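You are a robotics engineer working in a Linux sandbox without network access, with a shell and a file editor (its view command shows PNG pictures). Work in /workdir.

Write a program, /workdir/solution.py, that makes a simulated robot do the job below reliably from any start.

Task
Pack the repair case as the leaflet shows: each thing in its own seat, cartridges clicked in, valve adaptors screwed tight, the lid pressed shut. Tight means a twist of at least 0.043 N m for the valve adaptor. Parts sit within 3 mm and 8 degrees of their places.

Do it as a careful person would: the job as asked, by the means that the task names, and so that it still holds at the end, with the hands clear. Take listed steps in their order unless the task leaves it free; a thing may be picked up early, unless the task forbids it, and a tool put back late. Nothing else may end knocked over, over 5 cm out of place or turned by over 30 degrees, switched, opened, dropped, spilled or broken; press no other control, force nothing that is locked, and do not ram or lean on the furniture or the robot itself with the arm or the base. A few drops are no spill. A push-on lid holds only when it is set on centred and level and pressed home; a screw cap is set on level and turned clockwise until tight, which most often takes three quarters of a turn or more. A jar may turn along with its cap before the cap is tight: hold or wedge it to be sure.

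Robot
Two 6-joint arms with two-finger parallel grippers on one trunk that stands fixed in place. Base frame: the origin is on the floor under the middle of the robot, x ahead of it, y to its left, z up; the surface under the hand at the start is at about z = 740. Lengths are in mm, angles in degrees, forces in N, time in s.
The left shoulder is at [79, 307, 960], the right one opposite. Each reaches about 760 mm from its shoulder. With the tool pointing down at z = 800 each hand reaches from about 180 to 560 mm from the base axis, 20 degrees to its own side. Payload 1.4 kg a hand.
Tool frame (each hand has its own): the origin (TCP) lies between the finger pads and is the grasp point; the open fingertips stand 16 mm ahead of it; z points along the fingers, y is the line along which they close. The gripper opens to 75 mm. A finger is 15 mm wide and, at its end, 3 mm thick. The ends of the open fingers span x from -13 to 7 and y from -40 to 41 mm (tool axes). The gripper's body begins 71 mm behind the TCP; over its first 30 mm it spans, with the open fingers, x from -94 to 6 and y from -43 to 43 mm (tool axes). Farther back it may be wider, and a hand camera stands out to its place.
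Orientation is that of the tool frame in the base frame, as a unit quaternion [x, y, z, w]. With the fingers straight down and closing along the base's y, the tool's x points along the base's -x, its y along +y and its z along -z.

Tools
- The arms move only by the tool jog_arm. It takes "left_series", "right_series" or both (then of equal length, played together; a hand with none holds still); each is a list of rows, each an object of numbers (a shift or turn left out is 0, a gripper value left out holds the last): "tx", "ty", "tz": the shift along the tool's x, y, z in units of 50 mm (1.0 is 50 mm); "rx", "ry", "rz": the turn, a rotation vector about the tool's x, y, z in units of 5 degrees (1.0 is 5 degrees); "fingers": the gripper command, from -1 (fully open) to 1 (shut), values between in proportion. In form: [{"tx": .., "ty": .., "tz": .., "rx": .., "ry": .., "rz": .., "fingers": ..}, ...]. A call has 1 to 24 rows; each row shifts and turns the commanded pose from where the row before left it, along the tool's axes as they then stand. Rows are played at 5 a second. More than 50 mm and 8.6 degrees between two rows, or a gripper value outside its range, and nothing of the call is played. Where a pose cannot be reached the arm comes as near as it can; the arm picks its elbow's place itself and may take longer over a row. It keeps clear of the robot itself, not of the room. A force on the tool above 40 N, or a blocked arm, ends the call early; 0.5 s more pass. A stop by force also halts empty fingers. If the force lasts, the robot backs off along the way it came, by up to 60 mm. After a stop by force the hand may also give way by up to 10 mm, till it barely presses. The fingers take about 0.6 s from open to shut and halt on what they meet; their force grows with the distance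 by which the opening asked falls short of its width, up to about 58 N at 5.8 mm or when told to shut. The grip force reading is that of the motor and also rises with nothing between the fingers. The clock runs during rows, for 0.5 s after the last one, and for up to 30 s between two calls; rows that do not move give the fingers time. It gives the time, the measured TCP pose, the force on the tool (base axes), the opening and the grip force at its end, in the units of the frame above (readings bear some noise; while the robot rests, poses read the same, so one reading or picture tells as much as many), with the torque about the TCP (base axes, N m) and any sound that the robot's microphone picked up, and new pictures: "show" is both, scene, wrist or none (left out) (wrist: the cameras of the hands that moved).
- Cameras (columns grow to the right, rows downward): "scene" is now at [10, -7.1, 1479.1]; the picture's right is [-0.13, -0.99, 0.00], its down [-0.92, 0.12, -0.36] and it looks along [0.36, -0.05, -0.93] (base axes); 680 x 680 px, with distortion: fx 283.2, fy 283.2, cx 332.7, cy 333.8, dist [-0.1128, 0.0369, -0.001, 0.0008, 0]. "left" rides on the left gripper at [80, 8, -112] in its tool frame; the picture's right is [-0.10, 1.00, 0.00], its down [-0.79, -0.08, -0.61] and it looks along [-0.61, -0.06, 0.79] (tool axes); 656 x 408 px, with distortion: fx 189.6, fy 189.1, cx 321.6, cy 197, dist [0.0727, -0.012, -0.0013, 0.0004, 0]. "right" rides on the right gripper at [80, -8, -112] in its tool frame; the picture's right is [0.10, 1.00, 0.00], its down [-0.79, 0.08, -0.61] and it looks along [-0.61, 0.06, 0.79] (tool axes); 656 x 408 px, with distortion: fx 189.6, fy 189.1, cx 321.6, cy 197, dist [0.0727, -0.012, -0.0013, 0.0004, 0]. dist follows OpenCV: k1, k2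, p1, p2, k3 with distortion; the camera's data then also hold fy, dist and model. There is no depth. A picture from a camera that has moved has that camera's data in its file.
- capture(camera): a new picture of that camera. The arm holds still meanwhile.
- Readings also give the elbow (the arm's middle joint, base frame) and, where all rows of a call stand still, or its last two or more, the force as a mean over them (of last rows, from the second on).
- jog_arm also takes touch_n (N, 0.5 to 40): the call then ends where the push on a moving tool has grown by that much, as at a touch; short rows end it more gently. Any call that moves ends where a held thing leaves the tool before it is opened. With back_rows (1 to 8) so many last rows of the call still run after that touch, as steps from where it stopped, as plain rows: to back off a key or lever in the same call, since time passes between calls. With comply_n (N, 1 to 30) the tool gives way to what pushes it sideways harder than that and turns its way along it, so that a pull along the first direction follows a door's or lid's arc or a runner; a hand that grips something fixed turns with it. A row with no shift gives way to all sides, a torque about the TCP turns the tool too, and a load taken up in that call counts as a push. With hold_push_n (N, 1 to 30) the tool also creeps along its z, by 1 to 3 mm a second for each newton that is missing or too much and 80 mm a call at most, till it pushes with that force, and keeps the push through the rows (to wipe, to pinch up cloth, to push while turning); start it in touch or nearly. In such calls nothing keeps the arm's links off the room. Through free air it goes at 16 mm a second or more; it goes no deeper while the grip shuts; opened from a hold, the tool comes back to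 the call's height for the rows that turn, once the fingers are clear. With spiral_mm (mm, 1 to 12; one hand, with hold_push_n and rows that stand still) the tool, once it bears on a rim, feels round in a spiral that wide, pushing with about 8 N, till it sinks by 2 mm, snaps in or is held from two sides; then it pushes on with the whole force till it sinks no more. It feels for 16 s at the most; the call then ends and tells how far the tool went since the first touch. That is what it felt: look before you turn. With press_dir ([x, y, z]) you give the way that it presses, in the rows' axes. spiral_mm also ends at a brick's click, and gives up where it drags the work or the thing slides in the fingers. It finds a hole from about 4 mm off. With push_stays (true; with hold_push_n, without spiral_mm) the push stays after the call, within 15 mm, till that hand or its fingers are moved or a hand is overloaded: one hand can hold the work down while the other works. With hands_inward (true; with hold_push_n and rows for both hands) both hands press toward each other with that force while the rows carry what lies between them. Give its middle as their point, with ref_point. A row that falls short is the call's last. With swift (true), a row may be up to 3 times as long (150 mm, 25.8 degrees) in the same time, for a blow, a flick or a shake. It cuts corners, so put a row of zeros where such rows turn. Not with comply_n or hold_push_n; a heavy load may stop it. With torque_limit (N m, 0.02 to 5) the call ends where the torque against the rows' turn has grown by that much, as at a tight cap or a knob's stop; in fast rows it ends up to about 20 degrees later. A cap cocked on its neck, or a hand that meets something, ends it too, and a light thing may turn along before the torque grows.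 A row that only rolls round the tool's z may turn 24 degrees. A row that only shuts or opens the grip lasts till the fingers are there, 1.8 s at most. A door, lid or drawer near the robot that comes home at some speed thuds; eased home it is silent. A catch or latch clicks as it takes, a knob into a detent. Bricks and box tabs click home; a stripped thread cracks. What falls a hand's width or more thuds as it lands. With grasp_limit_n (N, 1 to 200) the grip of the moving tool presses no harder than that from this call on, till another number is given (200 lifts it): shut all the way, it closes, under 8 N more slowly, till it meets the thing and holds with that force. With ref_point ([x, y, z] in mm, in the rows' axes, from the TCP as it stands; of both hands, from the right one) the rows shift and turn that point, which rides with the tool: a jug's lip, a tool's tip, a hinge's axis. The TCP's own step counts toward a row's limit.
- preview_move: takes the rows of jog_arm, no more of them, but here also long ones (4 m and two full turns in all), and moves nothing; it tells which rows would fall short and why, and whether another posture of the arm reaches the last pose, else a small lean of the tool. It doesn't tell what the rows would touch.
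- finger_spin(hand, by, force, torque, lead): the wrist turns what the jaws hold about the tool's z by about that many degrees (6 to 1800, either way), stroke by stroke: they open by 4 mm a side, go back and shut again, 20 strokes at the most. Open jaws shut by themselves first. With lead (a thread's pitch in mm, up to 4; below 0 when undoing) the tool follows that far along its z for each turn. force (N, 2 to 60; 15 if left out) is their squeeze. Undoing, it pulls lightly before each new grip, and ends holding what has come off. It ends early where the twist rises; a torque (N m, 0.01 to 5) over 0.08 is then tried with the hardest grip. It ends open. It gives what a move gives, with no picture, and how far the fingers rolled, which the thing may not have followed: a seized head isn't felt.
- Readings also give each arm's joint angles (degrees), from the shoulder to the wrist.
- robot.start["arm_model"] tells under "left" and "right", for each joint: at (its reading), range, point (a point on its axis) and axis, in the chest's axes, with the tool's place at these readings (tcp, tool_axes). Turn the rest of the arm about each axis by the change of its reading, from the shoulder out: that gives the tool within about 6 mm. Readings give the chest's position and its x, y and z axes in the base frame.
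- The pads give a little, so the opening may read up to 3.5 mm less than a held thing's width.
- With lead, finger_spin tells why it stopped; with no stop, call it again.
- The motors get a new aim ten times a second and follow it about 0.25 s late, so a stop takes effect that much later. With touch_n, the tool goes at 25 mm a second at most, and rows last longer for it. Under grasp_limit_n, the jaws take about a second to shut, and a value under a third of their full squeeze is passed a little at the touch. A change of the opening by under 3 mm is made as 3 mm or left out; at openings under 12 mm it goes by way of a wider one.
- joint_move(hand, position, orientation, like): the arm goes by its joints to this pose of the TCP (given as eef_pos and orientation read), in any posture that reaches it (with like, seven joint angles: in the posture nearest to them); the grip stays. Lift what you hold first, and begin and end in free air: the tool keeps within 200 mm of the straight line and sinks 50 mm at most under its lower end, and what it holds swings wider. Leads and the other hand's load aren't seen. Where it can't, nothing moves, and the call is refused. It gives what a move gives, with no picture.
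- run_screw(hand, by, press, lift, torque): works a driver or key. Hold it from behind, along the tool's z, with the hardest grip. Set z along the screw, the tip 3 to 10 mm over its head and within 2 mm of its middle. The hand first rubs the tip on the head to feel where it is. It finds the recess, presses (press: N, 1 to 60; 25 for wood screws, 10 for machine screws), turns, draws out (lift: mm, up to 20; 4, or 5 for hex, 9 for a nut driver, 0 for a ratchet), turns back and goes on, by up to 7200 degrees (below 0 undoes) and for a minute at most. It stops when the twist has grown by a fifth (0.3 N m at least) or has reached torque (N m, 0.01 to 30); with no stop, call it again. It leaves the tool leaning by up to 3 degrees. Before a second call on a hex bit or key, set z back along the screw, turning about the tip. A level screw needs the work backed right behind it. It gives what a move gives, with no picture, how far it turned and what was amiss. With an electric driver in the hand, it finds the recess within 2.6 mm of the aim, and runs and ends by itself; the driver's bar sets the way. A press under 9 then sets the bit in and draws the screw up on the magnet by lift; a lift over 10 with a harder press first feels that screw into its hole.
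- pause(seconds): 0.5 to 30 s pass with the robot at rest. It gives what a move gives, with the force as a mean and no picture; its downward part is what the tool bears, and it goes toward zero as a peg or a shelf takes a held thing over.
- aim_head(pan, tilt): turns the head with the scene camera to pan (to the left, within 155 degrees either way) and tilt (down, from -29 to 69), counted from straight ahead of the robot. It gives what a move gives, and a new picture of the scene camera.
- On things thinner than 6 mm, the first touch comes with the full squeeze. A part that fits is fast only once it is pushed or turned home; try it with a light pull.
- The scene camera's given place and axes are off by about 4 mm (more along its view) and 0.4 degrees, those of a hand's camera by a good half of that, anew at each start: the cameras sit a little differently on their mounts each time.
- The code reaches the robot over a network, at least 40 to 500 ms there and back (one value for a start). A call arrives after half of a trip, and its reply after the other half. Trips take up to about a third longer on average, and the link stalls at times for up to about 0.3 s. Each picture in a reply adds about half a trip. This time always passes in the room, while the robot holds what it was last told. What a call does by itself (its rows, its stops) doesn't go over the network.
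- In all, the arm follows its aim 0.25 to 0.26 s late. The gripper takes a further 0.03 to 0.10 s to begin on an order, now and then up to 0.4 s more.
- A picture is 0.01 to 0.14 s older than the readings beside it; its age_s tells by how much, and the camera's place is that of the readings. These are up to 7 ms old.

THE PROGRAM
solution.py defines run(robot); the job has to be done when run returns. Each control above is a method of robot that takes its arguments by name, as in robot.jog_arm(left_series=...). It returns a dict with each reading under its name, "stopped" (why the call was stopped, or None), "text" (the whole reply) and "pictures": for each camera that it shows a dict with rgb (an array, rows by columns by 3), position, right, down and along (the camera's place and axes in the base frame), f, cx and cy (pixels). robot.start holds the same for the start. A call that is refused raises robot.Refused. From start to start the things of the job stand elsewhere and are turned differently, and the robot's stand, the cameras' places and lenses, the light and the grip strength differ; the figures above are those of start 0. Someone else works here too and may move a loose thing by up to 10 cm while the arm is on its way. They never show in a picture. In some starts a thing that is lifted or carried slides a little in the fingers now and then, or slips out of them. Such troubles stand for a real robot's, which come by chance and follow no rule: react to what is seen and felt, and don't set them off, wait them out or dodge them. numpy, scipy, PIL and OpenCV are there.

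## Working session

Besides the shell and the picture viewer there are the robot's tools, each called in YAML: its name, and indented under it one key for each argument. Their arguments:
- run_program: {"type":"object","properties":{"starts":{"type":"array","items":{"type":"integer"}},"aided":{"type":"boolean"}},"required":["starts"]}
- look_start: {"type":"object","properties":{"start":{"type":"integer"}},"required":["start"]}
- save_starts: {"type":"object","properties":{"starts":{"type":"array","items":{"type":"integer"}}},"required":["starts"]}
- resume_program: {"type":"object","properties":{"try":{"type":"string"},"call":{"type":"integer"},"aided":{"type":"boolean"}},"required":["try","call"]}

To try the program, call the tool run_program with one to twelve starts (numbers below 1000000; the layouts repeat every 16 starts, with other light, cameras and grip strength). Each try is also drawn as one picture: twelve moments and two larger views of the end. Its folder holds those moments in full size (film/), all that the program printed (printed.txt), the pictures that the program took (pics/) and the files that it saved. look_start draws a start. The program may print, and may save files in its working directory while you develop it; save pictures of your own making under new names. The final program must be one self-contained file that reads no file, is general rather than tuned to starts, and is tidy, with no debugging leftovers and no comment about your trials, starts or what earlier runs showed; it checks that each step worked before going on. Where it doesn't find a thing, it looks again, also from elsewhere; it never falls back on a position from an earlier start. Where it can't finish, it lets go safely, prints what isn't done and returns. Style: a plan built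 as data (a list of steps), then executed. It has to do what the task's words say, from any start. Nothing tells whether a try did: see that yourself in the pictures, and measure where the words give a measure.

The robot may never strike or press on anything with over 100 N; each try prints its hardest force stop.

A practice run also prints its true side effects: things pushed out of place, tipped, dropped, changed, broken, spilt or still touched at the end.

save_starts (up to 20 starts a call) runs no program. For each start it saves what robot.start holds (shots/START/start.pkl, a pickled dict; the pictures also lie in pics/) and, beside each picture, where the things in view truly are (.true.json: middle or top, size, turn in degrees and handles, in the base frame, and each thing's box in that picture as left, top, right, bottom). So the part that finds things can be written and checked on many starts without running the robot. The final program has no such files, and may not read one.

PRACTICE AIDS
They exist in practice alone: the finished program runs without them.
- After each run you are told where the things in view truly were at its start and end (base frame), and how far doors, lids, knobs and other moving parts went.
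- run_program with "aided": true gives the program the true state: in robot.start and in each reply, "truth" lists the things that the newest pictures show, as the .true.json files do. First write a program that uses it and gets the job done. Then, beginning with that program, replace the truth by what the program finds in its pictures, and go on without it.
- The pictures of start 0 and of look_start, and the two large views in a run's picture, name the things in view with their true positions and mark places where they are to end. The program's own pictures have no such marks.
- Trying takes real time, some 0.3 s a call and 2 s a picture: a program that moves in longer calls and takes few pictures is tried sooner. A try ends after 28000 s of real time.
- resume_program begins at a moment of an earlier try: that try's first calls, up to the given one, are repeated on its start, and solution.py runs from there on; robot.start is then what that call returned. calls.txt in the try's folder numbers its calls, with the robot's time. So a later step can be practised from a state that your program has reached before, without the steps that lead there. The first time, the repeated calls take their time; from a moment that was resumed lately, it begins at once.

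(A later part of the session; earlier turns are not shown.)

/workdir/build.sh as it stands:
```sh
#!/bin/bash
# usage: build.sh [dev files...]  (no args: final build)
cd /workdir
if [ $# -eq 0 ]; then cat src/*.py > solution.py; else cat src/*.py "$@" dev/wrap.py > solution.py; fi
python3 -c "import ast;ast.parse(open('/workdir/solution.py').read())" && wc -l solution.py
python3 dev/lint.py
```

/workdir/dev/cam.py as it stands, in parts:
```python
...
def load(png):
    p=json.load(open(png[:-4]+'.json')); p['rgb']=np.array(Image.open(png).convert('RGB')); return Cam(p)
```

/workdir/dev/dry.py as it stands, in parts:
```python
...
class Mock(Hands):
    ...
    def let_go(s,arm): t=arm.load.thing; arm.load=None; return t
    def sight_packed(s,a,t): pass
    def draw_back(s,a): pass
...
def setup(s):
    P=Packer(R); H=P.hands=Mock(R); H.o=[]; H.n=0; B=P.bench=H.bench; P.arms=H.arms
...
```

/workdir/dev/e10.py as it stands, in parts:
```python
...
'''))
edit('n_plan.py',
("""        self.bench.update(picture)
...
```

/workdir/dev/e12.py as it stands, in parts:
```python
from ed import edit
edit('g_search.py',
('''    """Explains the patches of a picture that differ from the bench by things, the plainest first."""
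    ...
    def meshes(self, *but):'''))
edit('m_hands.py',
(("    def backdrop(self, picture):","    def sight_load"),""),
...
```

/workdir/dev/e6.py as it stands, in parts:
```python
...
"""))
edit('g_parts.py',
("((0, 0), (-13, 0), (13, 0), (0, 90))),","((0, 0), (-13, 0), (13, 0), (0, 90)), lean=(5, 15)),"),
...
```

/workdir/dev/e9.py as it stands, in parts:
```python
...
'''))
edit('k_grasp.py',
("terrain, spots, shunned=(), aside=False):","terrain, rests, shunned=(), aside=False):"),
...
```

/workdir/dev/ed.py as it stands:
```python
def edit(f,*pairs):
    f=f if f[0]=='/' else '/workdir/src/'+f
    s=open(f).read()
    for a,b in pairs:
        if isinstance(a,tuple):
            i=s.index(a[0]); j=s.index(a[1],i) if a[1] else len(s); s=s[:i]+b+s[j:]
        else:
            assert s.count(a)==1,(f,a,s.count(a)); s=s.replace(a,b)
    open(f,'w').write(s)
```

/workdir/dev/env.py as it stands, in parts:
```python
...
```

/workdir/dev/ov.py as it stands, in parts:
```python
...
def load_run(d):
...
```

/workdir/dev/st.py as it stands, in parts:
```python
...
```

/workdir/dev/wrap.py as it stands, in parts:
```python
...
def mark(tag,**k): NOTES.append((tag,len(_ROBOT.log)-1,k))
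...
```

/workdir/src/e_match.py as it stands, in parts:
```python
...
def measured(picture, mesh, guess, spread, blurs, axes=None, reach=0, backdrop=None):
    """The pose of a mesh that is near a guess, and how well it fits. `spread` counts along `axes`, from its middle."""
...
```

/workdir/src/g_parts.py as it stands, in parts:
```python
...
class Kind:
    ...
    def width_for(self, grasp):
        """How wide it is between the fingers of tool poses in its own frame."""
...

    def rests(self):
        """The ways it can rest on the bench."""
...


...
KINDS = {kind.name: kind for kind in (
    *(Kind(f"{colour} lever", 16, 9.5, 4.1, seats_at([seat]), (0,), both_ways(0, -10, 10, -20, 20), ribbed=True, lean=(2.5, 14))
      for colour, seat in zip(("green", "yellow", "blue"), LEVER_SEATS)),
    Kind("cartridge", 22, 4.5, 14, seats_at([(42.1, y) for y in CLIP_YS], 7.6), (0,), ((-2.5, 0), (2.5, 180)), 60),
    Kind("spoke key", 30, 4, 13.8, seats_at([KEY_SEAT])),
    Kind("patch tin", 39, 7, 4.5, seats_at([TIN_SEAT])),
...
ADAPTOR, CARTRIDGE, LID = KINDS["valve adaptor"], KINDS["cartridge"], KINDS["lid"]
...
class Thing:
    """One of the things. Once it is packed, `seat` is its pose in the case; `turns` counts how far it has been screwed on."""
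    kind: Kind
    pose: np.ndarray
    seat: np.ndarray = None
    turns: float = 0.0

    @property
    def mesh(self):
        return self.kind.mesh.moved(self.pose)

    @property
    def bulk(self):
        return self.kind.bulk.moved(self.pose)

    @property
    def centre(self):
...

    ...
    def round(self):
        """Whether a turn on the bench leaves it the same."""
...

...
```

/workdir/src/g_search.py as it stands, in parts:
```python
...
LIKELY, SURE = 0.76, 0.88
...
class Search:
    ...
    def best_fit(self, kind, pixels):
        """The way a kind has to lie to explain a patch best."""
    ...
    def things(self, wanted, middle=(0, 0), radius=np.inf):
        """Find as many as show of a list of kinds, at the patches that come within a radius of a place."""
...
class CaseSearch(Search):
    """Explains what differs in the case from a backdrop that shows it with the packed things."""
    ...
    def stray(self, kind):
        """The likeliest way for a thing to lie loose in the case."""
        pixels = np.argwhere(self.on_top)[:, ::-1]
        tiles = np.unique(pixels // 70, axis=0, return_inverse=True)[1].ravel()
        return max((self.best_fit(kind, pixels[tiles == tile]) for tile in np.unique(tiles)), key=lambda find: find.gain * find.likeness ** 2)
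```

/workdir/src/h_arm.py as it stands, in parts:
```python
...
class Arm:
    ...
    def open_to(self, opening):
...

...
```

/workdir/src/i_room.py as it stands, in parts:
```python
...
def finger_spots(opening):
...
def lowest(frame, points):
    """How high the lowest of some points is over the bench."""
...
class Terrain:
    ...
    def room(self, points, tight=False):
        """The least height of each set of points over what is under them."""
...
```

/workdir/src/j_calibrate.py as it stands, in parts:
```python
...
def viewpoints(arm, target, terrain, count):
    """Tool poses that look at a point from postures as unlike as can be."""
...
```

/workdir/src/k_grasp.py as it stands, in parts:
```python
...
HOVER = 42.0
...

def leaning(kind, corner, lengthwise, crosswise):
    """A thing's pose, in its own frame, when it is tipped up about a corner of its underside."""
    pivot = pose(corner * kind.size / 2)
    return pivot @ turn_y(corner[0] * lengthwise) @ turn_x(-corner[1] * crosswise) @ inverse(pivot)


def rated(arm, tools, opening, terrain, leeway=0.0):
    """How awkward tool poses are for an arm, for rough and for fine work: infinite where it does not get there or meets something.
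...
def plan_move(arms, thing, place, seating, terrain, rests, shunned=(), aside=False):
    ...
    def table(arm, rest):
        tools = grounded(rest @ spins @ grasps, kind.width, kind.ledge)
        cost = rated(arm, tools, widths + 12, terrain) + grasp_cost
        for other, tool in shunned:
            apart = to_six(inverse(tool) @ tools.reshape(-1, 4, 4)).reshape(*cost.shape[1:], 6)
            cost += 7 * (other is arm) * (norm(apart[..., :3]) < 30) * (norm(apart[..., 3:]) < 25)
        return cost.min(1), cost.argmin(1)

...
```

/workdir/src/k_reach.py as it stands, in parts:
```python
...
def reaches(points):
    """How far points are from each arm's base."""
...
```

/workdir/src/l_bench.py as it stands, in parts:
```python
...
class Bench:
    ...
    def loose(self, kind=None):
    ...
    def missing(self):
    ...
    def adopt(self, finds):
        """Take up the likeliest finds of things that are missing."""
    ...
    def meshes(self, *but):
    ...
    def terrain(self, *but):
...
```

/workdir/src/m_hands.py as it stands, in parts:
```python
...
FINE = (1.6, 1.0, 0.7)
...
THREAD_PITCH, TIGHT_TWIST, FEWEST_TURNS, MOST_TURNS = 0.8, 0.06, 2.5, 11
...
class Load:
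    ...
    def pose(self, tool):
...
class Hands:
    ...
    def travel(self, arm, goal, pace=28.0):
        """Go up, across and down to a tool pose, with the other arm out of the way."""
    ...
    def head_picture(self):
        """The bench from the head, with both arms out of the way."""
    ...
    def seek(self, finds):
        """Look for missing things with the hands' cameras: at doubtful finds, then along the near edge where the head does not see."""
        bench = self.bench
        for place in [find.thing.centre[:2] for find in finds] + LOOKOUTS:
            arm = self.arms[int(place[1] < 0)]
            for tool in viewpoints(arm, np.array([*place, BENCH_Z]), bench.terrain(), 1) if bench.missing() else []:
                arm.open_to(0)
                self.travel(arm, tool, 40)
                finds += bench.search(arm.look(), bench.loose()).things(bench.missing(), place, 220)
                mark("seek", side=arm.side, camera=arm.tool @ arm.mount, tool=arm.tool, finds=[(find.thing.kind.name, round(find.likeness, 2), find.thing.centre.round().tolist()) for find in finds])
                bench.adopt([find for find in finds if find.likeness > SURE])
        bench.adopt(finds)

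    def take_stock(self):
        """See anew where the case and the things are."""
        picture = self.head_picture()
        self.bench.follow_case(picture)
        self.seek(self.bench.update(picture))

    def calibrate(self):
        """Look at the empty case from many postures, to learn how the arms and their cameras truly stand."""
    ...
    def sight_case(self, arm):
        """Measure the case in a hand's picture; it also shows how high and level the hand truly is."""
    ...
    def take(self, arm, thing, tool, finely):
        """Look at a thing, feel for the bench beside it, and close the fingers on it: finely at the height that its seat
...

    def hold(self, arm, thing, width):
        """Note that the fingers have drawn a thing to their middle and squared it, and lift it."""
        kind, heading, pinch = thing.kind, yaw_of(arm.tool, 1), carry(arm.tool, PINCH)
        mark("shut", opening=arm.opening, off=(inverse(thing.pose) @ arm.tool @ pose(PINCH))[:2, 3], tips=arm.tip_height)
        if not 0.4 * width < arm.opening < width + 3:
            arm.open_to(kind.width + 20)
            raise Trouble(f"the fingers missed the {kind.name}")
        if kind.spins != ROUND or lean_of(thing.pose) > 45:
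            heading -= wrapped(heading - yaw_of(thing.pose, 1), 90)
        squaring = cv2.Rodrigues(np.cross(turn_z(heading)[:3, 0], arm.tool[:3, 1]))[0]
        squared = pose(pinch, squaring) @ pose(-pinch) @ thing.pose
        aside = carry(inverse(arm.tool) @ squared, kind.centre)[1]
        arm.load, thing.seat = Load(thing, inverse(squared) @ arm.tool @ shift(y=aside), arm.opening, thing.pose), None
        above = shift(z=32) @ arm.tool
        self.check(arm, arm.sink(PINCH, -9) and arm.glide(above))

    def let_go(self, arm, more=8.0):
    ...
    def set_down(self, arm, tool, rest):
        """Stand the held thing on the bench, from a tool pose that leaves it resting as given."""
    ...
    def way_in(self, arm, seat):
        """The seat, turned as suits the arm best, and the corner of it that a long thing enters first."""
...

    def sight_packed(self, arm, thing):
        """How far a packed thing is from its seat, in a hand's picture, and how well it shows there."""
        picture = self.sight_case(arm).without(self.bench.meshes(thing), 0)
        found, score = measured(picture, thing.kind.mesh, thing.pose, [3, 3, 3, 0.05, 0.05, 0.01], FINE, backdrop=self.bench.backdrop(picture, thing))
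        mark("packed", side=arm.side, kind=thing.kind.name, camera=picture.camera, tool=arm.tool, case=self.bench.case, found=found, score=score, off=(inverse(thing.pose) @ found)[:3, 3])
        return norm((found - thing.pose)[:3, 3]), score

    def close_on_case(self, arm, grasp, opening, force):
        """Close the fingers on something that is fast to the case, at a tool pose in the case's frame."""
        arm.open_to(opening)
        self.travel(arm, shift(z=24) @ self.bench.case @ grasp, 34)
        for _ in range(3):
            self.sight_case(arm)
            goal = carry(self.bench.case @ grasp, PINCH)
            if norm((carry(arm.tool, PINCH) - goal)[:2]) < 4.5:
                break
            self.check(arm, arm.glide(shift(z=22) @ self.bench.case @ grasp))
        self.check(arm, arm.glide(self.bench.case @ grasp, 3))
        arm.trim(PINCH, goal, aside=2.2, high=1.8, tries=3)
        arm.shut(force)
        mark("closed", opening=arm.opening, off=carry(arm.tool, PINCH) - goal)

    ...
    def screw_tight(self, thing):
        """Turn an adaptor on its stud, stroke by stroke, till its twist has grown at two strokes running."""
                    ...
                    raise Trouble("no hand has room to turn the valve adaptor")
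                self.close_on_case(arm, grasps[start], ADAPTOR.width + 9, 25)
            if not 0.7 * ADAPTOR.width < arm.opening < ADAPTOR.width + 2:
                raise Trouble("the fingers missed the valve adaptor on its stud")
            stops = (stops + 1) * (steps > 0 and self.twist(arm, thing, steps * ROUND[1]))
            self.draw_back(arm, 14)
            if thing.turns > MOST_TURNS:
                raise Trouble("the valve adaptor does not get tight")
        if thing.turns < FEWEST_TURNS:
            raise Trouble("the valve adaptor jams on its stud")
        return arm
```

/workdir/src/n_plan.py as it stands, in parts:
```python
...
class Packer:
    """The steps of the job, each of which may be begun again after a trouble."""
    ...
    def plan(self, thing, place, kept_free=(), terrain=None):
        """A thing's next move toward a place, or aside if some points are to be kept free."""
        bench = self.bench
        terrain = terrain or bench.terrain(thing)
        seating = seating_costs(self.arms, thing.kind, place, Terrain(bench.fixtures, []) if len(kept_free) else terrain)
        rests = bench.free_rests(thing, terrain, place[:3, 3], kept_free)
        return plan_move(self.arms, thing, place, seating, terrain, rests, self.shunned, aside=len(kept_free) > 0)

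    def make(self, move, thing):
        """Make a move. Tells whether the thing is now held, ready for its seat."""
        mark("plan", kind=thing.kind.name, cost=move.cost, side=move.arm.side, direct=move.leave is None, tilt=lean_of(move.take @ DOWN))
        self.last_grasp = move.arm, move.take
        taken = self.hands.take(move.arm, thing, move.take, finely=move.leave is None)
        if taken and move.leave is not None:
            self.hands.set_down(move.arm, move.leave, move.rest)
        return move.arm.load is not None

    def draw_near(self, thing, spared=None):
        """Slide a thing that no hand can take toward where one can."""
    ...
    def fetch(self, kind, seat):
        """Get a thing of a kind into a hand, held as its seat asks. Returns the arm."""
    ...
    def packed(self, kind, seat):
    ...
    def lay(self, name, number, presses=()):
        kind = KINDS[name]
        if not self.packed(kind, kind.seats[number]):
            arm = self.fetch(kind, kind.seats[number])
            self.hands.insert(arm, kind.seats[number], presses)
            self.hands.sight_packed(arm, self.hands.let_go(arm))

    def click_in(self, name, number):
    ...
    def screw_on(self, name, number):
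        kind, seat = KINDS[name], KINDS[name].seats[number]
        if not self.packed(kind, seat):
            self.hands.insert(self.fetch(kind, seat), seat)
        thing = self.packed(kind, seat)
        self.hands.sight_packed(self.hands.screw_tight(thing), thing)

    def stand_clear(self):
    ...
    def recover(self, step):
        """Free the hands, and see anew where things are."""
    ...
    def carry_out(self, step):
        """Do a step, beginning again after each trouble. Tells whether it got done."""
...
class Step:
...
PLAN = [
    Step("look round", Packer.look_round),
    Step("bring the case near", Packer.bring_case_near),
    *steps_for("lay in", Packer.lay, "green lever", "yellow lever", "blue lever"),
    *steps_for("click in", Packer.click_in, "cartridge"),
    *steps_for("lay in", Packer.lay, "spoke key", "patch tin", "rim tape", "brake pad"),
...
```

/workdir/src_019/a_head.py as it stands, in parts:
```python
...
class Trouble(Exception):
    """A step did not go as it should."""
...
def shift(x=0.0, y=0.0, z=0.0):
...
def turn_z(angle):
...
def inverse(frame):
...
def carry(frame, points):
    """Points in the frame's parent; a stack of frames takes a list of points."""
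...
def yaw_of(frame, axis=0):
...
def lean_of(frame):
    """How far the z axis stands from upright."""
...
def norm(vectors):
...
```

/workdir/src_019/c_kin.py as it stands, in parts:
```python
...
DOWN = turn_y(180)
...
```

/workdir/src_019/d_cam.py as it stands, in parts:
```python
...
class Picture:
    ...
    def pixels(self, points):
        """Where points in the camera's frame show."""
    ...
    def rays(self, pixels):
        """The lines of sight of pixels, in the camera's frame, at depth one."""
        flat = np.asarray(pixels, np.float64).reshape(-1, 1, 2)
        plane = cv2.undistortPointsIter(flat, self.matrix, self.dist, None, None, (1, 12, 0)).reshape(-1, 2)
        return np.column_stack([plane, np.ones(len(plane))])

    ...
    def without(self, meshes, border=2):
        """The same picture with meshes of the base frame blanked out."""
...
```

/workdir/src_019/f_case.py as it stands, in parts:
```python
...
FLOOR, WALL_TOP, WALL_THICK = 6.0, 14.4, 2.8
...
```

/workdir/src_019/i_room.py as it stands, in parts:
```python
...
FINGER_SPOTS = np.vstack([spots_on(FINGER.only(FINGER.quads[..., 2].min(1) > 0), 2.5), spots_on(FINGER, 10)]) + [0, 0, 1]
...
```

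View /workdir/v/ov.png

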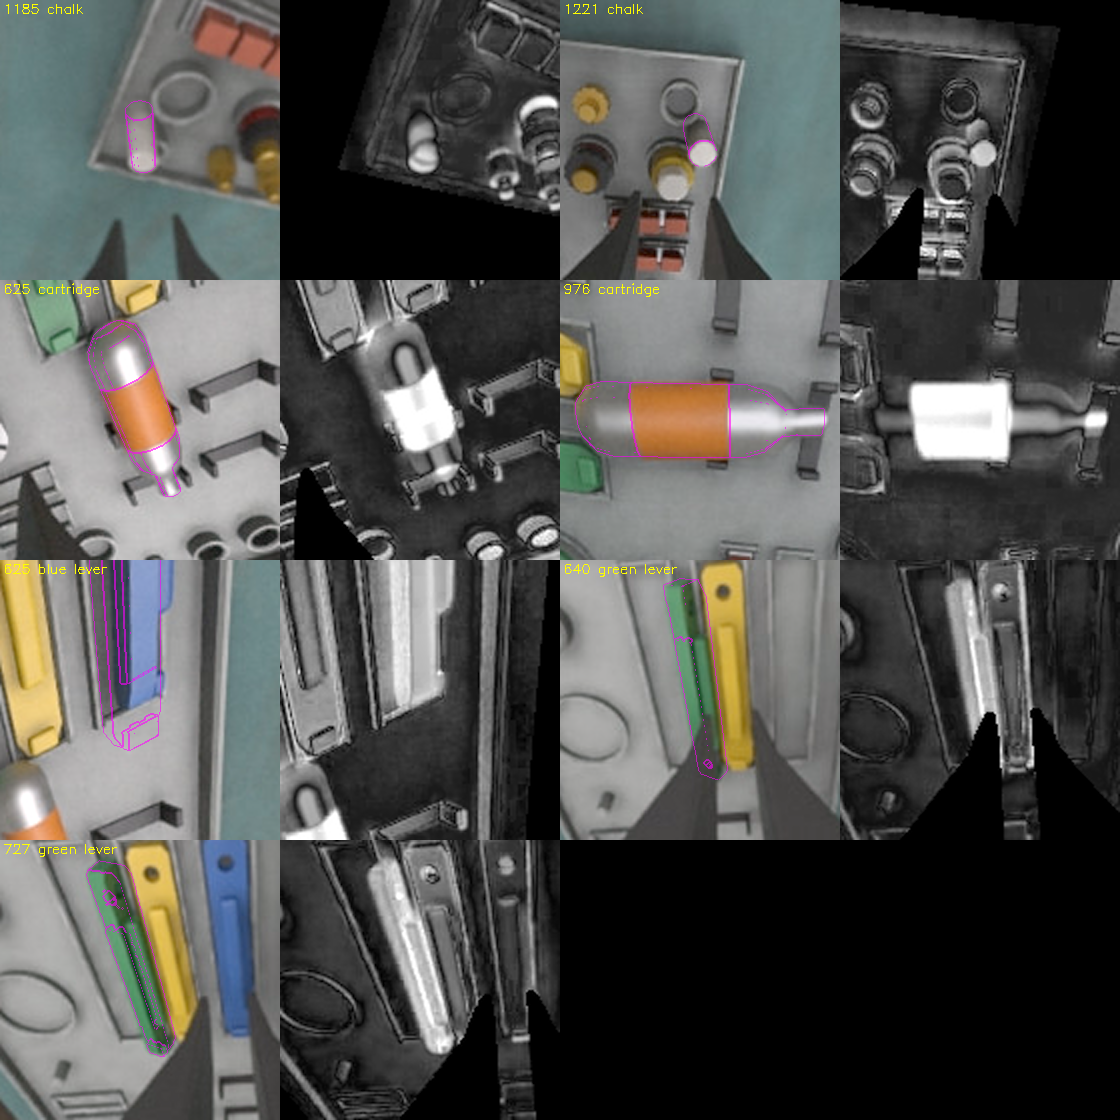

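```bash
cd /workdir/dev; sed -n 22,32p ../src/j_calibrate.py; cat > st3.py <<'EOF'
from st import *
import glob
rows=[]
for run in ['../runs/021_start5','../runs/021_start11','../runs/021_start13','../runs/021_start1']+glob.glob('../runs/020_start*'):
    L,N=load_run(run)
    for t,i,k in N:
        if t=='packed' and k['kind']!='lid':
            K=KINDS[k['kind']]; ray=k['found'][:3,3]-k['camera'][:3,3]; ray/=norm(ray); seatpose=k['found']@pose(-k['off']); d=k['found'][:3,3]-seatpose[:3,3]
            rows.append((k['kind'],round(k['score'],2),round(norm(k['off']),1),round(norm(d-ray*(d@ray)),1),run[-11:],i))
print(len(rows)); print(sorted(rows,key=lambda r:r[1])[:10]); print(sorted(rows,key=lambda r:-r[2])[:8]); print(sorted(rows,key=lambda r:-r[3])[:8])
EOF
python3 st3.py | sed 's/np.float64//g'
```

```text
    if not fit.any():
        return []
    tools, joints, cost = tools[fit], joints[fit], (np.abs(aside) + np.abs(roll) + np.abs(distance - 300) / 4)[fit]
    chosen = [np.argmin(cost + np.abs(joints[:, 5]) / 2)]
    while len(chosen) < count:
        apart = norm((joints[:, None] - joints[chosen]) * [1, 1, 1, 1, 1.3, 0.5]).min(1)
        chosen.append(np.argmax(apart - 0.3 * cost))
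    return list(tools[chosen])


def fit_play(arm, sightings):
60
[('chalk', 0.15, (3.9), (3.5), '021_start11', 1185), ('spoke key', 0.36, (3.6), (1.3), '/021_start5', 420), ('green lever', 0.44, (3.3), (0.9), '/020_start3', 267), ('blue lever', 0.45, (2.0), (0.6), '/020_start8', 506), ('valve adaptor', 0.48, (2.9), (2.6), '/021_start5', 858), ('valve adaptor', 0.48, (3.1), (2.6), '021_start11', 840), ('valve adaptor', 0.49, (2.3), (2.2), '021_start13', 1385), ('blue lever', 0.5, (1.5), (1.4), '/020_start6', 532), ('green lever', 0.52, (5.9), (1.4), '/021_start1', 200), ('blue lever', 0.52, (1.4), (0.9), '/020_start3', 515)]
[('green lever', 0.52, (5.9), (1.4), '/021_start1', 200), ('chalk', 0.15, (3.9), (3.5), '021_start11', 1185), ('spoke key', 0.36, (3.6), (1.3), '/021_start5', 420), ('green lever', 0.54, (3.5), (1.5), '/020_start8', 278), ('valve adaptor', 0.62, (3.3), (2.8), '/021_start5', 713), ('patch tin', 0.69, (3.3), (1.0), '021_start13', 681), ('green lever', 0.44, (3.3), (0.9), '/020_start3', 267), ('valve adaptor', 0.48, (3.1), (2.6), '021_start11', 840)]
[('chalk', 0.15, (3.9), (3.5), '021_start11', 1185), ('valve adaptor', 0.62, (3.3), (2.8), '/021_start5', 713), ('valve adaptor', 0.48, (2.9), (2.6), '/021_start5', 858), ('valve adaptor', 0.48, (3.1), (2.6), '021_start11', 840), ('valve adaptor', 0.6, (2.6), (2.4), '021_start11', 665), ('valve adaptor', 0.49, (2.3), (2.2), '021_start13', 1385), ('valve adaptor', 0.72, (1.9), (1.9), '021_start13', 1215), ('yellow lever', 0.66, (2.3), (1.8), '/020_start6', 476)]
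```

```bash
cd /workdir/dev; cat > e13.py <<'EOF'
from ed import edit
edit('k_grasp.py',
("def leaning(kind,",'''def skimming(tools, opening, terrain):
    """Tool poses raised or lowered till the fingers, open and closing, just clear what is under them."""
    return shift(z=1 - np.min([terrain.room(carry(tools, finger_spots(opening - less)), True) for less in (0, 6, 12)], axis=0)) @ tools


def leaning(kind,'''),
('''        cost = rated(arm, tools, widths + 12, terrain) + grasp_cost
''','''        cost = grasp_cost
        if thing.astray and rest is thing.pose:
            tools = skimming(tools, widths + 12, terrain)
            hold = lowest(thing.pose, kind.centre[None]) - lowest(tools, FINGER_SPOTS)
            cost = cost + (np.maximum(6 - hold, 0) / 2) ** 2
        cost = cost + rated(arm, tools, widths + 12, terrain)
'''))
edit('g_parts.py',
('''    """One of the things. Once it is packed, `seat` is its pose in the case; `turns` counts how far it has been screwed on."""''',
'''    """One of the things. Once it is packed, `seat` is its pose in the case; `turns` counts how far it has been screwed on.
    It is `astray` when it lies loose in the case."""'''),
("    turns: float = 0.0\n","    turns: float = 0.0\n    astray: bool = False\n"))
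edit('g_search.py',
("        return max((self.best_fit(kind, pixels[tiles == tile]) for tile in np.unique(tiles)), key=lambda find: find.gain * find.likeness ** 2)\n",
"""        find = max((self.best_fit(kind, pixels[tiles == tile]) for tile in np.unique(tiles)), key=lambda find: find.gain * find.likeness ** 2)
        find.thing.astray = True
        return find
"""))
edit('m_hands.py',
('''at doubtful finds, then along the near edge where the head does not see."""''','''at doubtful finds, along the near edge where the head does not
        see, over the bench, and in the case."""'''),
("""                bench.adopt([find for find in finds if find.likeness > SURE])
        bench.adopt(finds)
""","""                bench.adopt([find for find in finds if find.likeness > SURE])
        for arm in self.arms:
            for tool in viewpoints(arm, bench.case[:3, 3], bench.terrain(), 1) if set(bench.missing()) - {LID} else []:
                self.travel(arm, tool, 40)
                picture = self.sight_case(arm)
                search = CaseSearch(picture, bench.backdrop(picture), bench.case)
                finds += [find for find in map(search.stray, set(bench.missing()) - {LID}) if find.likeness > 0.6]
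                mark("strays", side=arm.side, camera=picture.camera, tool=arm.tool, finds=[(find.thing.kind.name, round(find.likeness, 2), find.thing.centre.round().tolist()) for find in finds])
        bench.adopt(finds)
"""),
("    def hold(self, arm, thing, width):",'''    def pick_out(self, arm, thing, tool):
        """Look closely at a thing that lies loose in the case, and pinch it as low as its neighbours allow."""
        bench, kind, grasp = self.bench, thing.kind, inverse(thing.pose) @ tool
        width = float(kind.width_for(grasp))
        arm.open_to(width + 12)
        self.travel(arm, shift(z=HOVER) @ tool)
        picture = self.sight_case(arm)
        found, score = measured(picture, kind.mesh, thing.pose, [8, 8, 3, 0.05, 0.05, 0.01 if thing.round else 12], (2.5, *FINE),
                                reach=12, backdrop=bench.backdrop(picture))
        mark("thing", side=arm.side, kind=kind.name, guess=thing.pose, found=found, score=score, camera=picture.camera, tool=arm.tool)
        thing.pose, thing.astray = found if score > 0.35 else thing.pose, False
        tool = skimming(thing.pose @ grasp, width + 12, bench.terrain(thing))
        self.close_on_case(arm, inverse(bench.case) @ tool, width + 12, kind.grip)
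        self.hold(arm, thing, width)

    def hold(self, arm, thing, width):'''),
(("    def sight_packed(","    def close_on_case"),'''    def check_packed(self, arm, thing):
        """See, from two heights if need be, that a thing that was let go sits in its seat."""
        for _ in range(2):
            picture = self.sight_case(arm).without(self.bench.meshes(thing), 0)
            found, score = measured(picture, thing.kind.mesh, thing.pose, [3, 3, 3, 0.05, 0.05, 0.01], FINE,
                                    backdrop=self.bench.backdrop(picture, *self.bench.things))
            mark("packed", side=arm.side, kind=thing.kind.name, camera=picture.camera, tool=arm.tool, case=self.bench.case, found=found, score=score, off=(inverse(thing.pose) @ found)[:3, 3])
            ray = thing.centre - picture.camera[:3, 3]
            if score > 0.28 and norm(np.cross((found - thing.pose)[:3, 3], ray)) < 2.8 * norm(ray):
                return
            self.travel(arm, shift(z=30) @ arm.tool)
        self.bench.things.remove(thing)
        raise Trouble(f"the {thing.kind.name} does not sit in its seat")

'''),
("""        if thing.turns < FEWEST_TURNS:
            raise Trouble("the valve adaptor jams on its stud")
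        return arm
""","""        if thing.turns < FEWEST_TURNS:
            raise Trouble("the valve adaptor jams on its stud")
"""))
edit('n_plan.py',
("aside=len(kept_free) > 0)","aside=len(kept_free) > 0 or thing.astray)"),
("""        taken = self.hands.take(move.arm, thing, move.take, finely=move.leave is None)
        if taken and move.leave is not None:
            self.hands.set_down(move.arm, move.leave, move.rest)
""","""        if thing.astray:
            self.hands.pick_out(move.arm, thing, move.take)
            self.hands.set_down(move.arm, move.leave, move.rest)
            self.hands.take_stock()
        elif self.hands.take(move.arm, thing, move.take, finely=move.leave is None) and move.leave is not None:
            self.hands.set_down(move.arm, move.leave, move.rest)
"""),
("""            self.hands.sight_packed(arm, self.hands.let_go(arm))
""","""            thing = self.hands.let_go(arm)
            if not presses:
                self.hands.check_packed(arm, thing)
"""),
("""        thing = self.packed(kind, seat)
        self.hands.sight_packed(self.hands.screw_tight(thing), thing)
""","""        self.hands.screw_tight(self.packed(kind, seat))
"""))
EOF
python3 e13.py; sed -i 's/def sight_packed(s,a,t)/def check_packed(s,a,t)/' dry.py; cat > sp.py <<'EOF'
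from dry import *
P,H,B=setup(5)
for st in PLAN[1:17]: st.action(P,*st.arguments)
for name,xy,yaw,rest in(('chalk',(110,-73),0,0),('chalk',(0,-15),30,1),('glue pot',(60,-10),80,1),('inflator head',(-76,29),80,1)):
    K=KINDS[name]; t=B.loose(K)[0]; old=t.pose; t.pose=B.case@shift(*xy,10)@turn_z(yaw)@K.rests()[rest]; t.astray=True
    m=P.plan(t,B.case@K.seats[0]); tool=skimming(m.take,K.width+12,B.terrain(t)); print(name,round(m.cost,1),m.arm.side,lean_of(m.take@DOWN),lowest(tool,FINGER_SPOTS),lean_of(m.rest),m.rest[:2,3]); t.pose=old; t.astray=False
EOF
python3 sp.py
```

```text
chalk 9.2 right 1.2074182697257333e-06 15.0 0.0 [ 370. -180.]
chalk 29.9 right 1.2074182697257333e-06 1.4500000000000455 90.0 [ 363. -188.]
glue pot 29.5 right 1.2074182697257333e-06 12.899999999999977 90.0 [ 342. -167.]Traceback (most recent call last):
  File "/workdir/dev/sp.py", line 5, in <module>
    K=KINDS[name]; t=B.loose(K)[0]; old=t.pose; t.pose=B.case@shift(*xy,10)@turn_z(yaw)@K.rests()[rest]; t.astray=True
                     ~~~~~~~~~~^^^
IndexError: list index out of range
```

```bash
cd /workdir/dev; cat > e14.py <<'EOF'
from ed import edit
edit('k_grasp.py',
('''just clear what is under them."""
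    return shift(z=1 - np.min([terrain.room(carry(tools, finger_spots(opening - less)), True) for less in (0, 6, 12)], axis=0)) @ tools
''','''just clear the case's floor and what stands on it."""
    room = [terrain.room(carry(tools, finger_spots(opening - less)), True) for less in (0, 6, 12)]
    return shift(z=1 - np.min([*room, lowest(tools, finger_spots(opening)) - FLOOR], axis=0)) @ tools
'''))
EOF
python3 e14.py; sed -i "s/,('inflator head',(-76,29),80,1)//" sp.py; python3 sp.py
cat > y10.py <<'EOF'


# ================= dev: far and near things, and a practice drop in the case
import traceback as _tb2
def run(robot):
    packer = Packer(robot); B = packer.bench; H = packer.hands
    packer.carry_out(PLAN[0])
    def attempt(text, f, *a):
        try: ok = packer.carry_out(Step(text, f, a))
        except Exception: ok = False; print('CRASH', text, _tb2.format_exc()[-700:])
        print(text, ok, len(robot.log))
        if not ok:
            try: packer.recover(PLAN[1])
            except Exception: print('CRASH2', _tb2.format_exc()[-400:])
        mark('state', things=np.array([[list(KINDS).index(t.kind.name), *t.centre, t.seat is not None] for t in B.things]).reshape(-1, 5), case=B.case)
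    def near(p, name, key):
        kind = KINDS[name]
        for _ in range(5):
            thing = max(B.loose(kind), key=key)
            if p.plan(thing, B.case @ kind.seats[0], kept_free=np.array([[0, 0, 0.]])): return
            p.draw_near(thing)
        raise Trouble('still far')
    def drop(p, name, xy, yaw):
        kind = KINDS[name]; arm = p.fetch(kind, kind.seats[0]); seat, _ = H.way_in(arm, kind.seats[0])
        H.travel(arm, B.case @ shift(*xy, 42) @ turn_z(yaw_of(seat) + yaw) @ arm.load.grasp); H.let_go(arm); H.take_stock()
    far = lambda t: reaches(t.centre).min()
    names = [n for n in ('lamp cell', 'glue pot', 'lid') if max(map(far, B.loose(KINDS[n])), default=0) > (590 if n == 'lid' else 700)]
    for n in names: attempt('near ' + n, near, n, far)
    if len(names) == 0:
        for n, i in (('cartridge', 0), ('cartridge', 1), ('chalk', 0), ('glue pot', 0)):
            attempt('put ' + n, Packer.click_in if n == 'cartridge' else Packer.lay, n, i)
    elif names == ['lid']:
        attempt('drop', drop, 'inflator head', (20, -20), 0); attempt('put head', Packer.lay, 'inflator head', 0)
        attempt('drop', drop, 'brake pad', (-10, -15), 20); attempt('put pad', Packer.lay, 'brake pad', 0)
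    elif names == ['lamp cell']:
        attempt('case', Packer.bring_case_near)
        for i in (0, 1): attempt('put cell', Packer.lay, 'lamp cell', i)
    H.head_picture()
EOF
cd ..; ./build.sh dev/y10.py
```

```text
chalk 9.2 right 1.2074182697257333e-06 15.0 0.0 [ 370. -180.]
chalk 28.3 right 1.2074182697257333e-06 7.0 90.0 [ 363. -188.]
glue pot 29.5 right 1.2074182697257333e-06 12.899999999999977 90.0 [ 342. -167.]
2523 solution.py
attr? self ground 895
attr? self level 965
attr? self ground 894
attr? self level 919
```

run_program:
  starts: [0,2,4,7]
  aided: true

```text
start 0: the program ran to its end; ended at 2842 s after 1024 calls; force stops 11, the hardest at 40 N; side effects: none; picture: runs/023_start0/film.png
truly, at the start (base frame, mm): repair case middle [453.0, -204.0, 751.0], turned -90.0 degrees; tyre lever middle [526.0, 114.0, 746.0], turned 87.0 degrees; tyre lever middle [338.0, 217.0, 746.0], turned 47.0 degrees; tyre lever middle [638.0, 188.0, 746.0], turned -160.0 degrees; rim tape middle [595.0, 21.0, 748.0], turned -33.0 degrees; patch tin middle [436.0, 14.0, 749.0], turned -72.0 degrees; round spoke key middle [589.0, 93.0, 746.0], turned 84.0 degrees; brake pad middle [421.0, 160.0, 747.0], turned -96.0 degrees; brake pad middle [354.0, 31.0, 747.0], turned 178.0 degrees; glue pot middle [307.0, -202.0, 755.0], turned -69.0 degrees; marking chalk middle [517.0, 265.0, 755.0], turned -29.0 degrees; inflator head middle [311.0, -53.0, 755.0], turned 30.0 degrees; lamp cell middle [610.0, -92.0, 755.0], turned -157.0 degrees; lamp cell middle [301.0, -1.0, 755.0], turned -160.0 degrees; gas cartridge middle [371.0, -470.0, 751.0], turned 134.0 degrees; gas cartridge middle [411.0, -623.0, 751.0], turned -11.0 degrees
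truly, at the end (base frame, mm): repair case middle [453.0, -204.0, 751.0], turned -90.0 degrees; tyre lever middle [526.0, 114.0, 746.0], turned 87.0 degrees; tyre lever middle [338.0, 217.0, 746.0], turned 47.0 degrees; tyre lever middle [638.0, 188.0, 746.0], turned -160.0 degrees; rim tape middle [595.0, 21.0, 748.0], turned -33.0 degrees; patch tin middle [436.0, 14.0, 749.0], turned -72.0 degrees; round spoke key middle [589.0, 93.0, 746.0], turned 84.0 degrees; brake pad middle [421.0, 160.0, 747.0], turned -96.0 degrees; brake pad middle [402.0, -240.0, 753.0], turned 90.0 degrees; glue pot middle [307.0, -202.0, 755.0], turned -69.0 degrees; marking chalk middle [517.0, 265.0, 755.0], turned -29.0 degrees; inflator head middle [431.0, -296.0, 761.0], turned 20.0 degrees; lamp cell middle [610.0, -92.0, 755.0], turned -157.0 degrees; lamp cell middle [301.0, -1.0, 755.0], turned -160.0 degrees; gas cartridge middle [310.0, -280.0, 751.0], turned 120.0 degrees; gas cartridge middle [333.0, -400.0, 751.0], turned 29.0 degrees
near lid: the arm was stopped
near lid: the arm was stopped
near lid: the arm was stopped
near lid: still far
near lid: still far
near lid True 719
drop True 770
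put head: the fingers missed the inflator head
put head True 903
drop True 955
put pad True 1023
real 2304 cpu 525

start 2: the program ran to its end; ended at 1242 s after 369 calls; force stops 0; side effects: none; picture: runs/023_start2/film.png
truly, at the start (base frame, mm): repair case middle [435.0, -79.0, 751.0], turned -85.0 degrees; tyre lever middle [437.0, 450.0, 746.0], turned -23.0 degrees; tyre lever middle [784.0, 196.0, 746.0], turned -132.0 degrees; tyre lever middle [617.0, 122.0, 746.0], turned -41.0 degrees; rim tape middle [453.0, 158.0, 748.0], turned 125.0 degrees; patch tin middle [527.0, 216.0, 749.0], turned 26.0 degrees; round spoke key middle [595.0, 395.0, 746.0], turned -148.0 degrees; brake pad middle [372.0, 344.0, 747.0], turned 89.0 degrees; brake pad middle [368.0, 254.0, 747.0], turned 7.0 degrees; glue pot middle [709.0, 264.0, 755.0], turned -32.0 degrees; marking chalk middle [321.0, 250.0, 755.0], turned -70.0 degrees; inflator head middle [542.0, 109.0, 755.0], turned -119.0 degrees; lamp cell middle [432.0, 389.0, 755.0], turned -122.0 degrees; gas cartridge middle [635.0, -174.0, 751.0], turned -32.0 degrees; gas cartridge middle [397.0, -380.0, 751.0], turned 32.0 degrees; valve adaptor middle [385.0, -305.0, 747.0], turned -136.0 degrees
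truly, at the end (base frame, mm): repair case middle [428.0, 11.0, 751.0], turned -98.0 degrees; tyre lever middle [437.0, 450.0, 746.0], turned -23.0 degrees; tyre lever middle [784.0, 196.0, 746.0], turned -132.0 degrees; tyre lever middle [617.0, 122.0, 746.0], turned -41.0 degrees; rim tape middle [454.0, 250.0, 748.0], turned -56.0 degrees; patch tin middle [527.0, 216.0, 749.0], turned 26.0 degrees; round spoke key middle [558.0, 408.0, 746.0], turned -159.0 degrees; brake pad middle [372.0, 344.0, 747.0], turned 89.0 degrees; brake pad middle [368.0, 254.0, 747.0], turned 7.0 degrees; glue pot middle [709.0, 264.0, 755.0], turned -32.0 degrees; marking chalk middle [321.0, 250.0, 755.0], turned -70.0 degrees; inflator head middle [416.0, 209.0, 755.0], turned -89.0 degrees; lamp cell middle [474.0, -114.0, 761.0], turned 155.0 degrees; lamp cell middle [447.0, -110.0, 761.0], turned 3.0 degrees; gas cartridge middle [635.0, -174.0, 751.0], turned -32.0 degrees; gas cartridge middle [397.0, -380.0, 751.0], turned 32.0 degrees
near lamp cell: still far
near lamp cell: still far
near lamp cell True 226
case True 274
put cell True 319
put cell True 367
real 1051 cpu 242

start 4: the program ran to its end; ended at 2700 s after 888 calls; force stops 0; side effects: rk gas2 on the floor; picture: runs/023_start4/film.png
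truly, at the start (base frame, mm): repair case middle [612.0, -37.0, 751.0], turned 96.0 degrees; tyre lever middle [421.0, 313.0, 746.0], turned 77.0 degrees; tyre lever middle [582.0, 312.0, 746.0], turned -77.0 degrees; tyre lever middle [538.0, 456.0, 746.0], turned -164.0 degrees; rim tape middle [657.0, 384.0, 748.0], turned -151.0 degrees; patch tin middle [441.0, 134.0, 749.0], turned 90.0 degrees; round spoke key middle [472.0, -5.0, 746.0], turned -22.0 degrees; brake pad middle [591.0, 151.0, 747.0], turned 106.0 degrees; brake pad middle [515.0, 186.0, 747.0], turned -70.0 degrees; glue pot middle [788.0, 327.0, 755.0], turned -103.0 degrees; marking chalk middle [508.0, 240.0, 755.0], turned -90.0 degrees; inflator head middle [432.0, 66.0, 755.0], turned -20.0 degrees; lamp cell middle [414.0, 203.0, 755.0], turned 145.0 degrees; lamp cell middle [512.0, 368.0, 755.0], turned -161.0 degrees; gas cartridge middle [407.0, -222.0, 751.0], turned 160.0 degrees; gas cartridge middle [405.0, -314.0, 751.0], turned -121.0 degrees
truly, at the end (base frame, mm): repair case middle [612.0, -37.0, 751.0], turned 96.0 degrees; tyre lever middle [421.0, 313.0, 746.0], turned 77.0 degrees; tyre lever middle [582.0, 312.0, 746.0], turned -77.0 degrees; tyre lever middle [538.0, 456.0, 746.0], turned -164.0 degrees; rim tape middle [657.0, 384.0, 748.0], turned -151.0 degrees; patch tin middle [441.0, 134.0, 749.0], turned 90.0 degrees; round spoke key middle [472.0, -5.0, 746.0], turned -22.0 degrees; brake pad middle [591.0, 151.0, 747.0], turned 106.0 degrees; brake pad middle [515.0, 186.0, 747.0], turned -70.0 degrees; glue pot middle [715.0, 321.0, 750.0], turned -79.0 degrees; marking chalk middle [508.0, 240.0, 755.0], turned -90.0 degrees; inflator head middle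 [432.0, 66.0, 755.0], turned -20.0 degrees; lamp cell middle [414.0, 203.0, 755.0], turned 145.0 degrees; lamp cell middle [512.0, 368.0, 755.0], turned -161.0 degrees; gas cartridge middle [342.0, -124.0, 751.0], turned -164.0 degrees; gas cartridge middle [372.0, -23.0, 11.0], turned 56.0 degrees
near glue pot True 81
near lid: things stay in the way
near lid: the lid is out of reach
near lid: the lid is out of reach
near lid: the lid is out of reach
near lid: the lid is out of reach
near lid: the lid is out of reach
near lid False 858
real 2327 cpu 658

start 7: the program ran to its end; ended at 1805 s after 595 calls; force stops 0; side effects: none; picture: runs/023_start7/film.png
truly, at the start (base frame, mm): repair case middle [326.0, 82.0, 751.0], turned -88.0 degrees; tyre lever middle [466.0, 353.0, 746.0], turned -114.0 degrees; tyre lever middle [358.0, 374.0, 746.0], turned 118.0 degrees; tyre lever middle [414.0, 530.0, 746.0], turned 15.0 degrees; rim tape middle [279.0, 383.0, 748.0], turned 68.0 degrees; patch tin middle [466.0, 154.0, 749.0], turned 57.0 degrees; round spoke key middle [475.0, 224.0, 746.0], turned -74.0 degrees; brake pad middle [233.0, 508.0, 747.0], turned 162.0 degrees; brake pad middle [217.0, 297.0, 747.0], turned -130.0 degrees; glue pot middle [177.0, 391.0, 755.0], turned 96.0 degrees; marking chalk middle [175.0, 9.0, 755.0], turned 38.0 degrees; inflator head middle [415.0, 268.0, 755.0], turned 127.0 degrees; lamp cell middle [545.0, 362.0, 755.0], turned -4.0 degrees; lamp cell middle [178.0, 480.0, 755.0], turned -47.0 degrees; gas cartridge middle [209.0, -265.0, 751.0], turned -69.0 degrees; gas cartridge middle [190.0, -481.0, 751.0], turned -176.0 degrees
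truly, at the end (base frame, mm): repair case middle [326.0, 82.0, 751.0], turned -88.0 degrees; tyre lever middle [466.0, 353.0, 746.0], turned -114.0 degrees; tyre lever middle [358.0, 374.0, 746.0], turned 118.0 degrees; tyre lever middle [414.0, 530.0, 746.0], turned 15.0 degrees; rim tape middle [279.0, 383.0, 748.0], turned 68.0 degrees; patch tin middle [466.0, 154.0, 749.0], turned 57.0 degrees; round spoke key middle [475.0, 224.0, 746.0], turned -74.0 degrees; brake pad middle [233.0, 508.0, 747.0], turned 162.0 degrees; brake pad middle [217.0, 297.0, 747.0], turned -130.0 degrees; marking chalk middle [175.0, 9.0, 755.0], turned 38.0 degrees; inflator head middle [415.0, 268.0, 755.0], turned 127.0 degrees; lamp cell middle [545.0, 362.0, 755.0], turned -4.0 degrees; gas cartridge middle [347.0, 40.0, 759.0], turned -88.0 degrees; gas cartridge middle [385.0, 42.0, 759.0], turned -88.0 degrees; valve adaptor middle [275.0, -197.0, 747.0], turned -5.0 degrees; valve adaptor middle [418.0, -113.0, 747.0], turned 144.0 degrees
put cartridge True 133
put cartridge True 227
put chalk: the fingers missed the chalk
put chalk: the chalk is not where it was
put chalk: the chalk is out of reach
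put chalk: the chalk is not where it was
put chalk: the chalk is out of reach
put chalk: the chalk is out of reach
put chalk False 398
put glue pot: the glue pot does not show
put glue pot: the glue pot does not show
put glue pot: the glue pot does not show
put glue pot: the glue pot does not show
put glue pot: the glue pot does not show
put glue pot: the glue pot does not show
put glue pot False 566
real 1512 cpu 356
```

```bash
cd /workdir/dev; cat show.py; python3 show.py ../runs/023_start0 near -q 2>&1 | cut -c1-190 | head -70
```

```text
from env import *
import numpy as np
np.set_printoptions(linewidth=220,suppress=True,precision=1)
globals().update(load_src('a'))
def f(b): return "None" if b is None else ' '.join(f'{x:.1f}'.replace('0.','.') if abs(x)<1 else f'{x:.1f}' if abs(x)<20 else f'{x:.0f}' for x in np.ravel(b))
def lines(d):
    for t,i,k in pickle.load(open(d+'/notes.pkl','rb')):
        if t in('find','lidview','seek','play','state') and '-f' not in sys.argv: continue
        if '-q' in sys.argv and (t in('over','thing','touch','load','shut') or t=='held' and k['likeness'][7]>max(.1,k['likeness'].max()-.12) or t=='case' and k['score']>.6): continue
        if t in('load','thing'): e=k['found']@inverse(k['guess']); c=k['guess'][:3,3]; s=f"{t}{i} {k['score']:.2f} [{f(np.r_[carry(e,c)-c,to_six(e)[3:]])}]"
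        elif t=='done': s=f'done{i}'
        elif t=='held': L=k['likeness']; s=f"held{i} {L[7]:.2f}"+(f"/{L.max():.2f}@{L.argmax()-7}" if L.argmax()!=7 else '')
        elif t=='case':
            if k['score']>.7 and '-v' not in sys.argv: continue
            s=f"case{i} {k['score']:.2f} [{f(k['change'])}]"
        else: s=f"{t}{i} "+' '.join((f'{a}={b}' if isinstance(b,str) or isinstance(b,list) and a!='gaps' else a*bool(b) if isinstance(b,(bool,np.bool_)) else f'{a}={f(b)}') for a,b in k.items() if not(isinstance(b,np.ndarray) and b.ndim>1) and a not in('sways','side'if t!='plan' else '','kind' if t in('height','packed') else ''))
        yield t,' '.join(s.split())
if __name__=='__main__':
    W=[w for w in sys.argv[2:] if w[0]!='-']; on=not W
    for t,s in lines(sys.argv[1]):
        if t=='begin': on=not W or any(w in s for w in W)
        if on: print(('\n' if t=='begin' else '')+s,end=' | ')
    print()

begin61 kind=near lid | pull61 kind=lid cost=11.0 tilt=.0 way=-66 61 elbow=41 | pin67 rise=3.7 joints=-25 68 42 70 90 -96 | pin69 rise=-.8 joints=-25 68 43 69 90 -96 | rest72 off=9.1 -3.5 13
```

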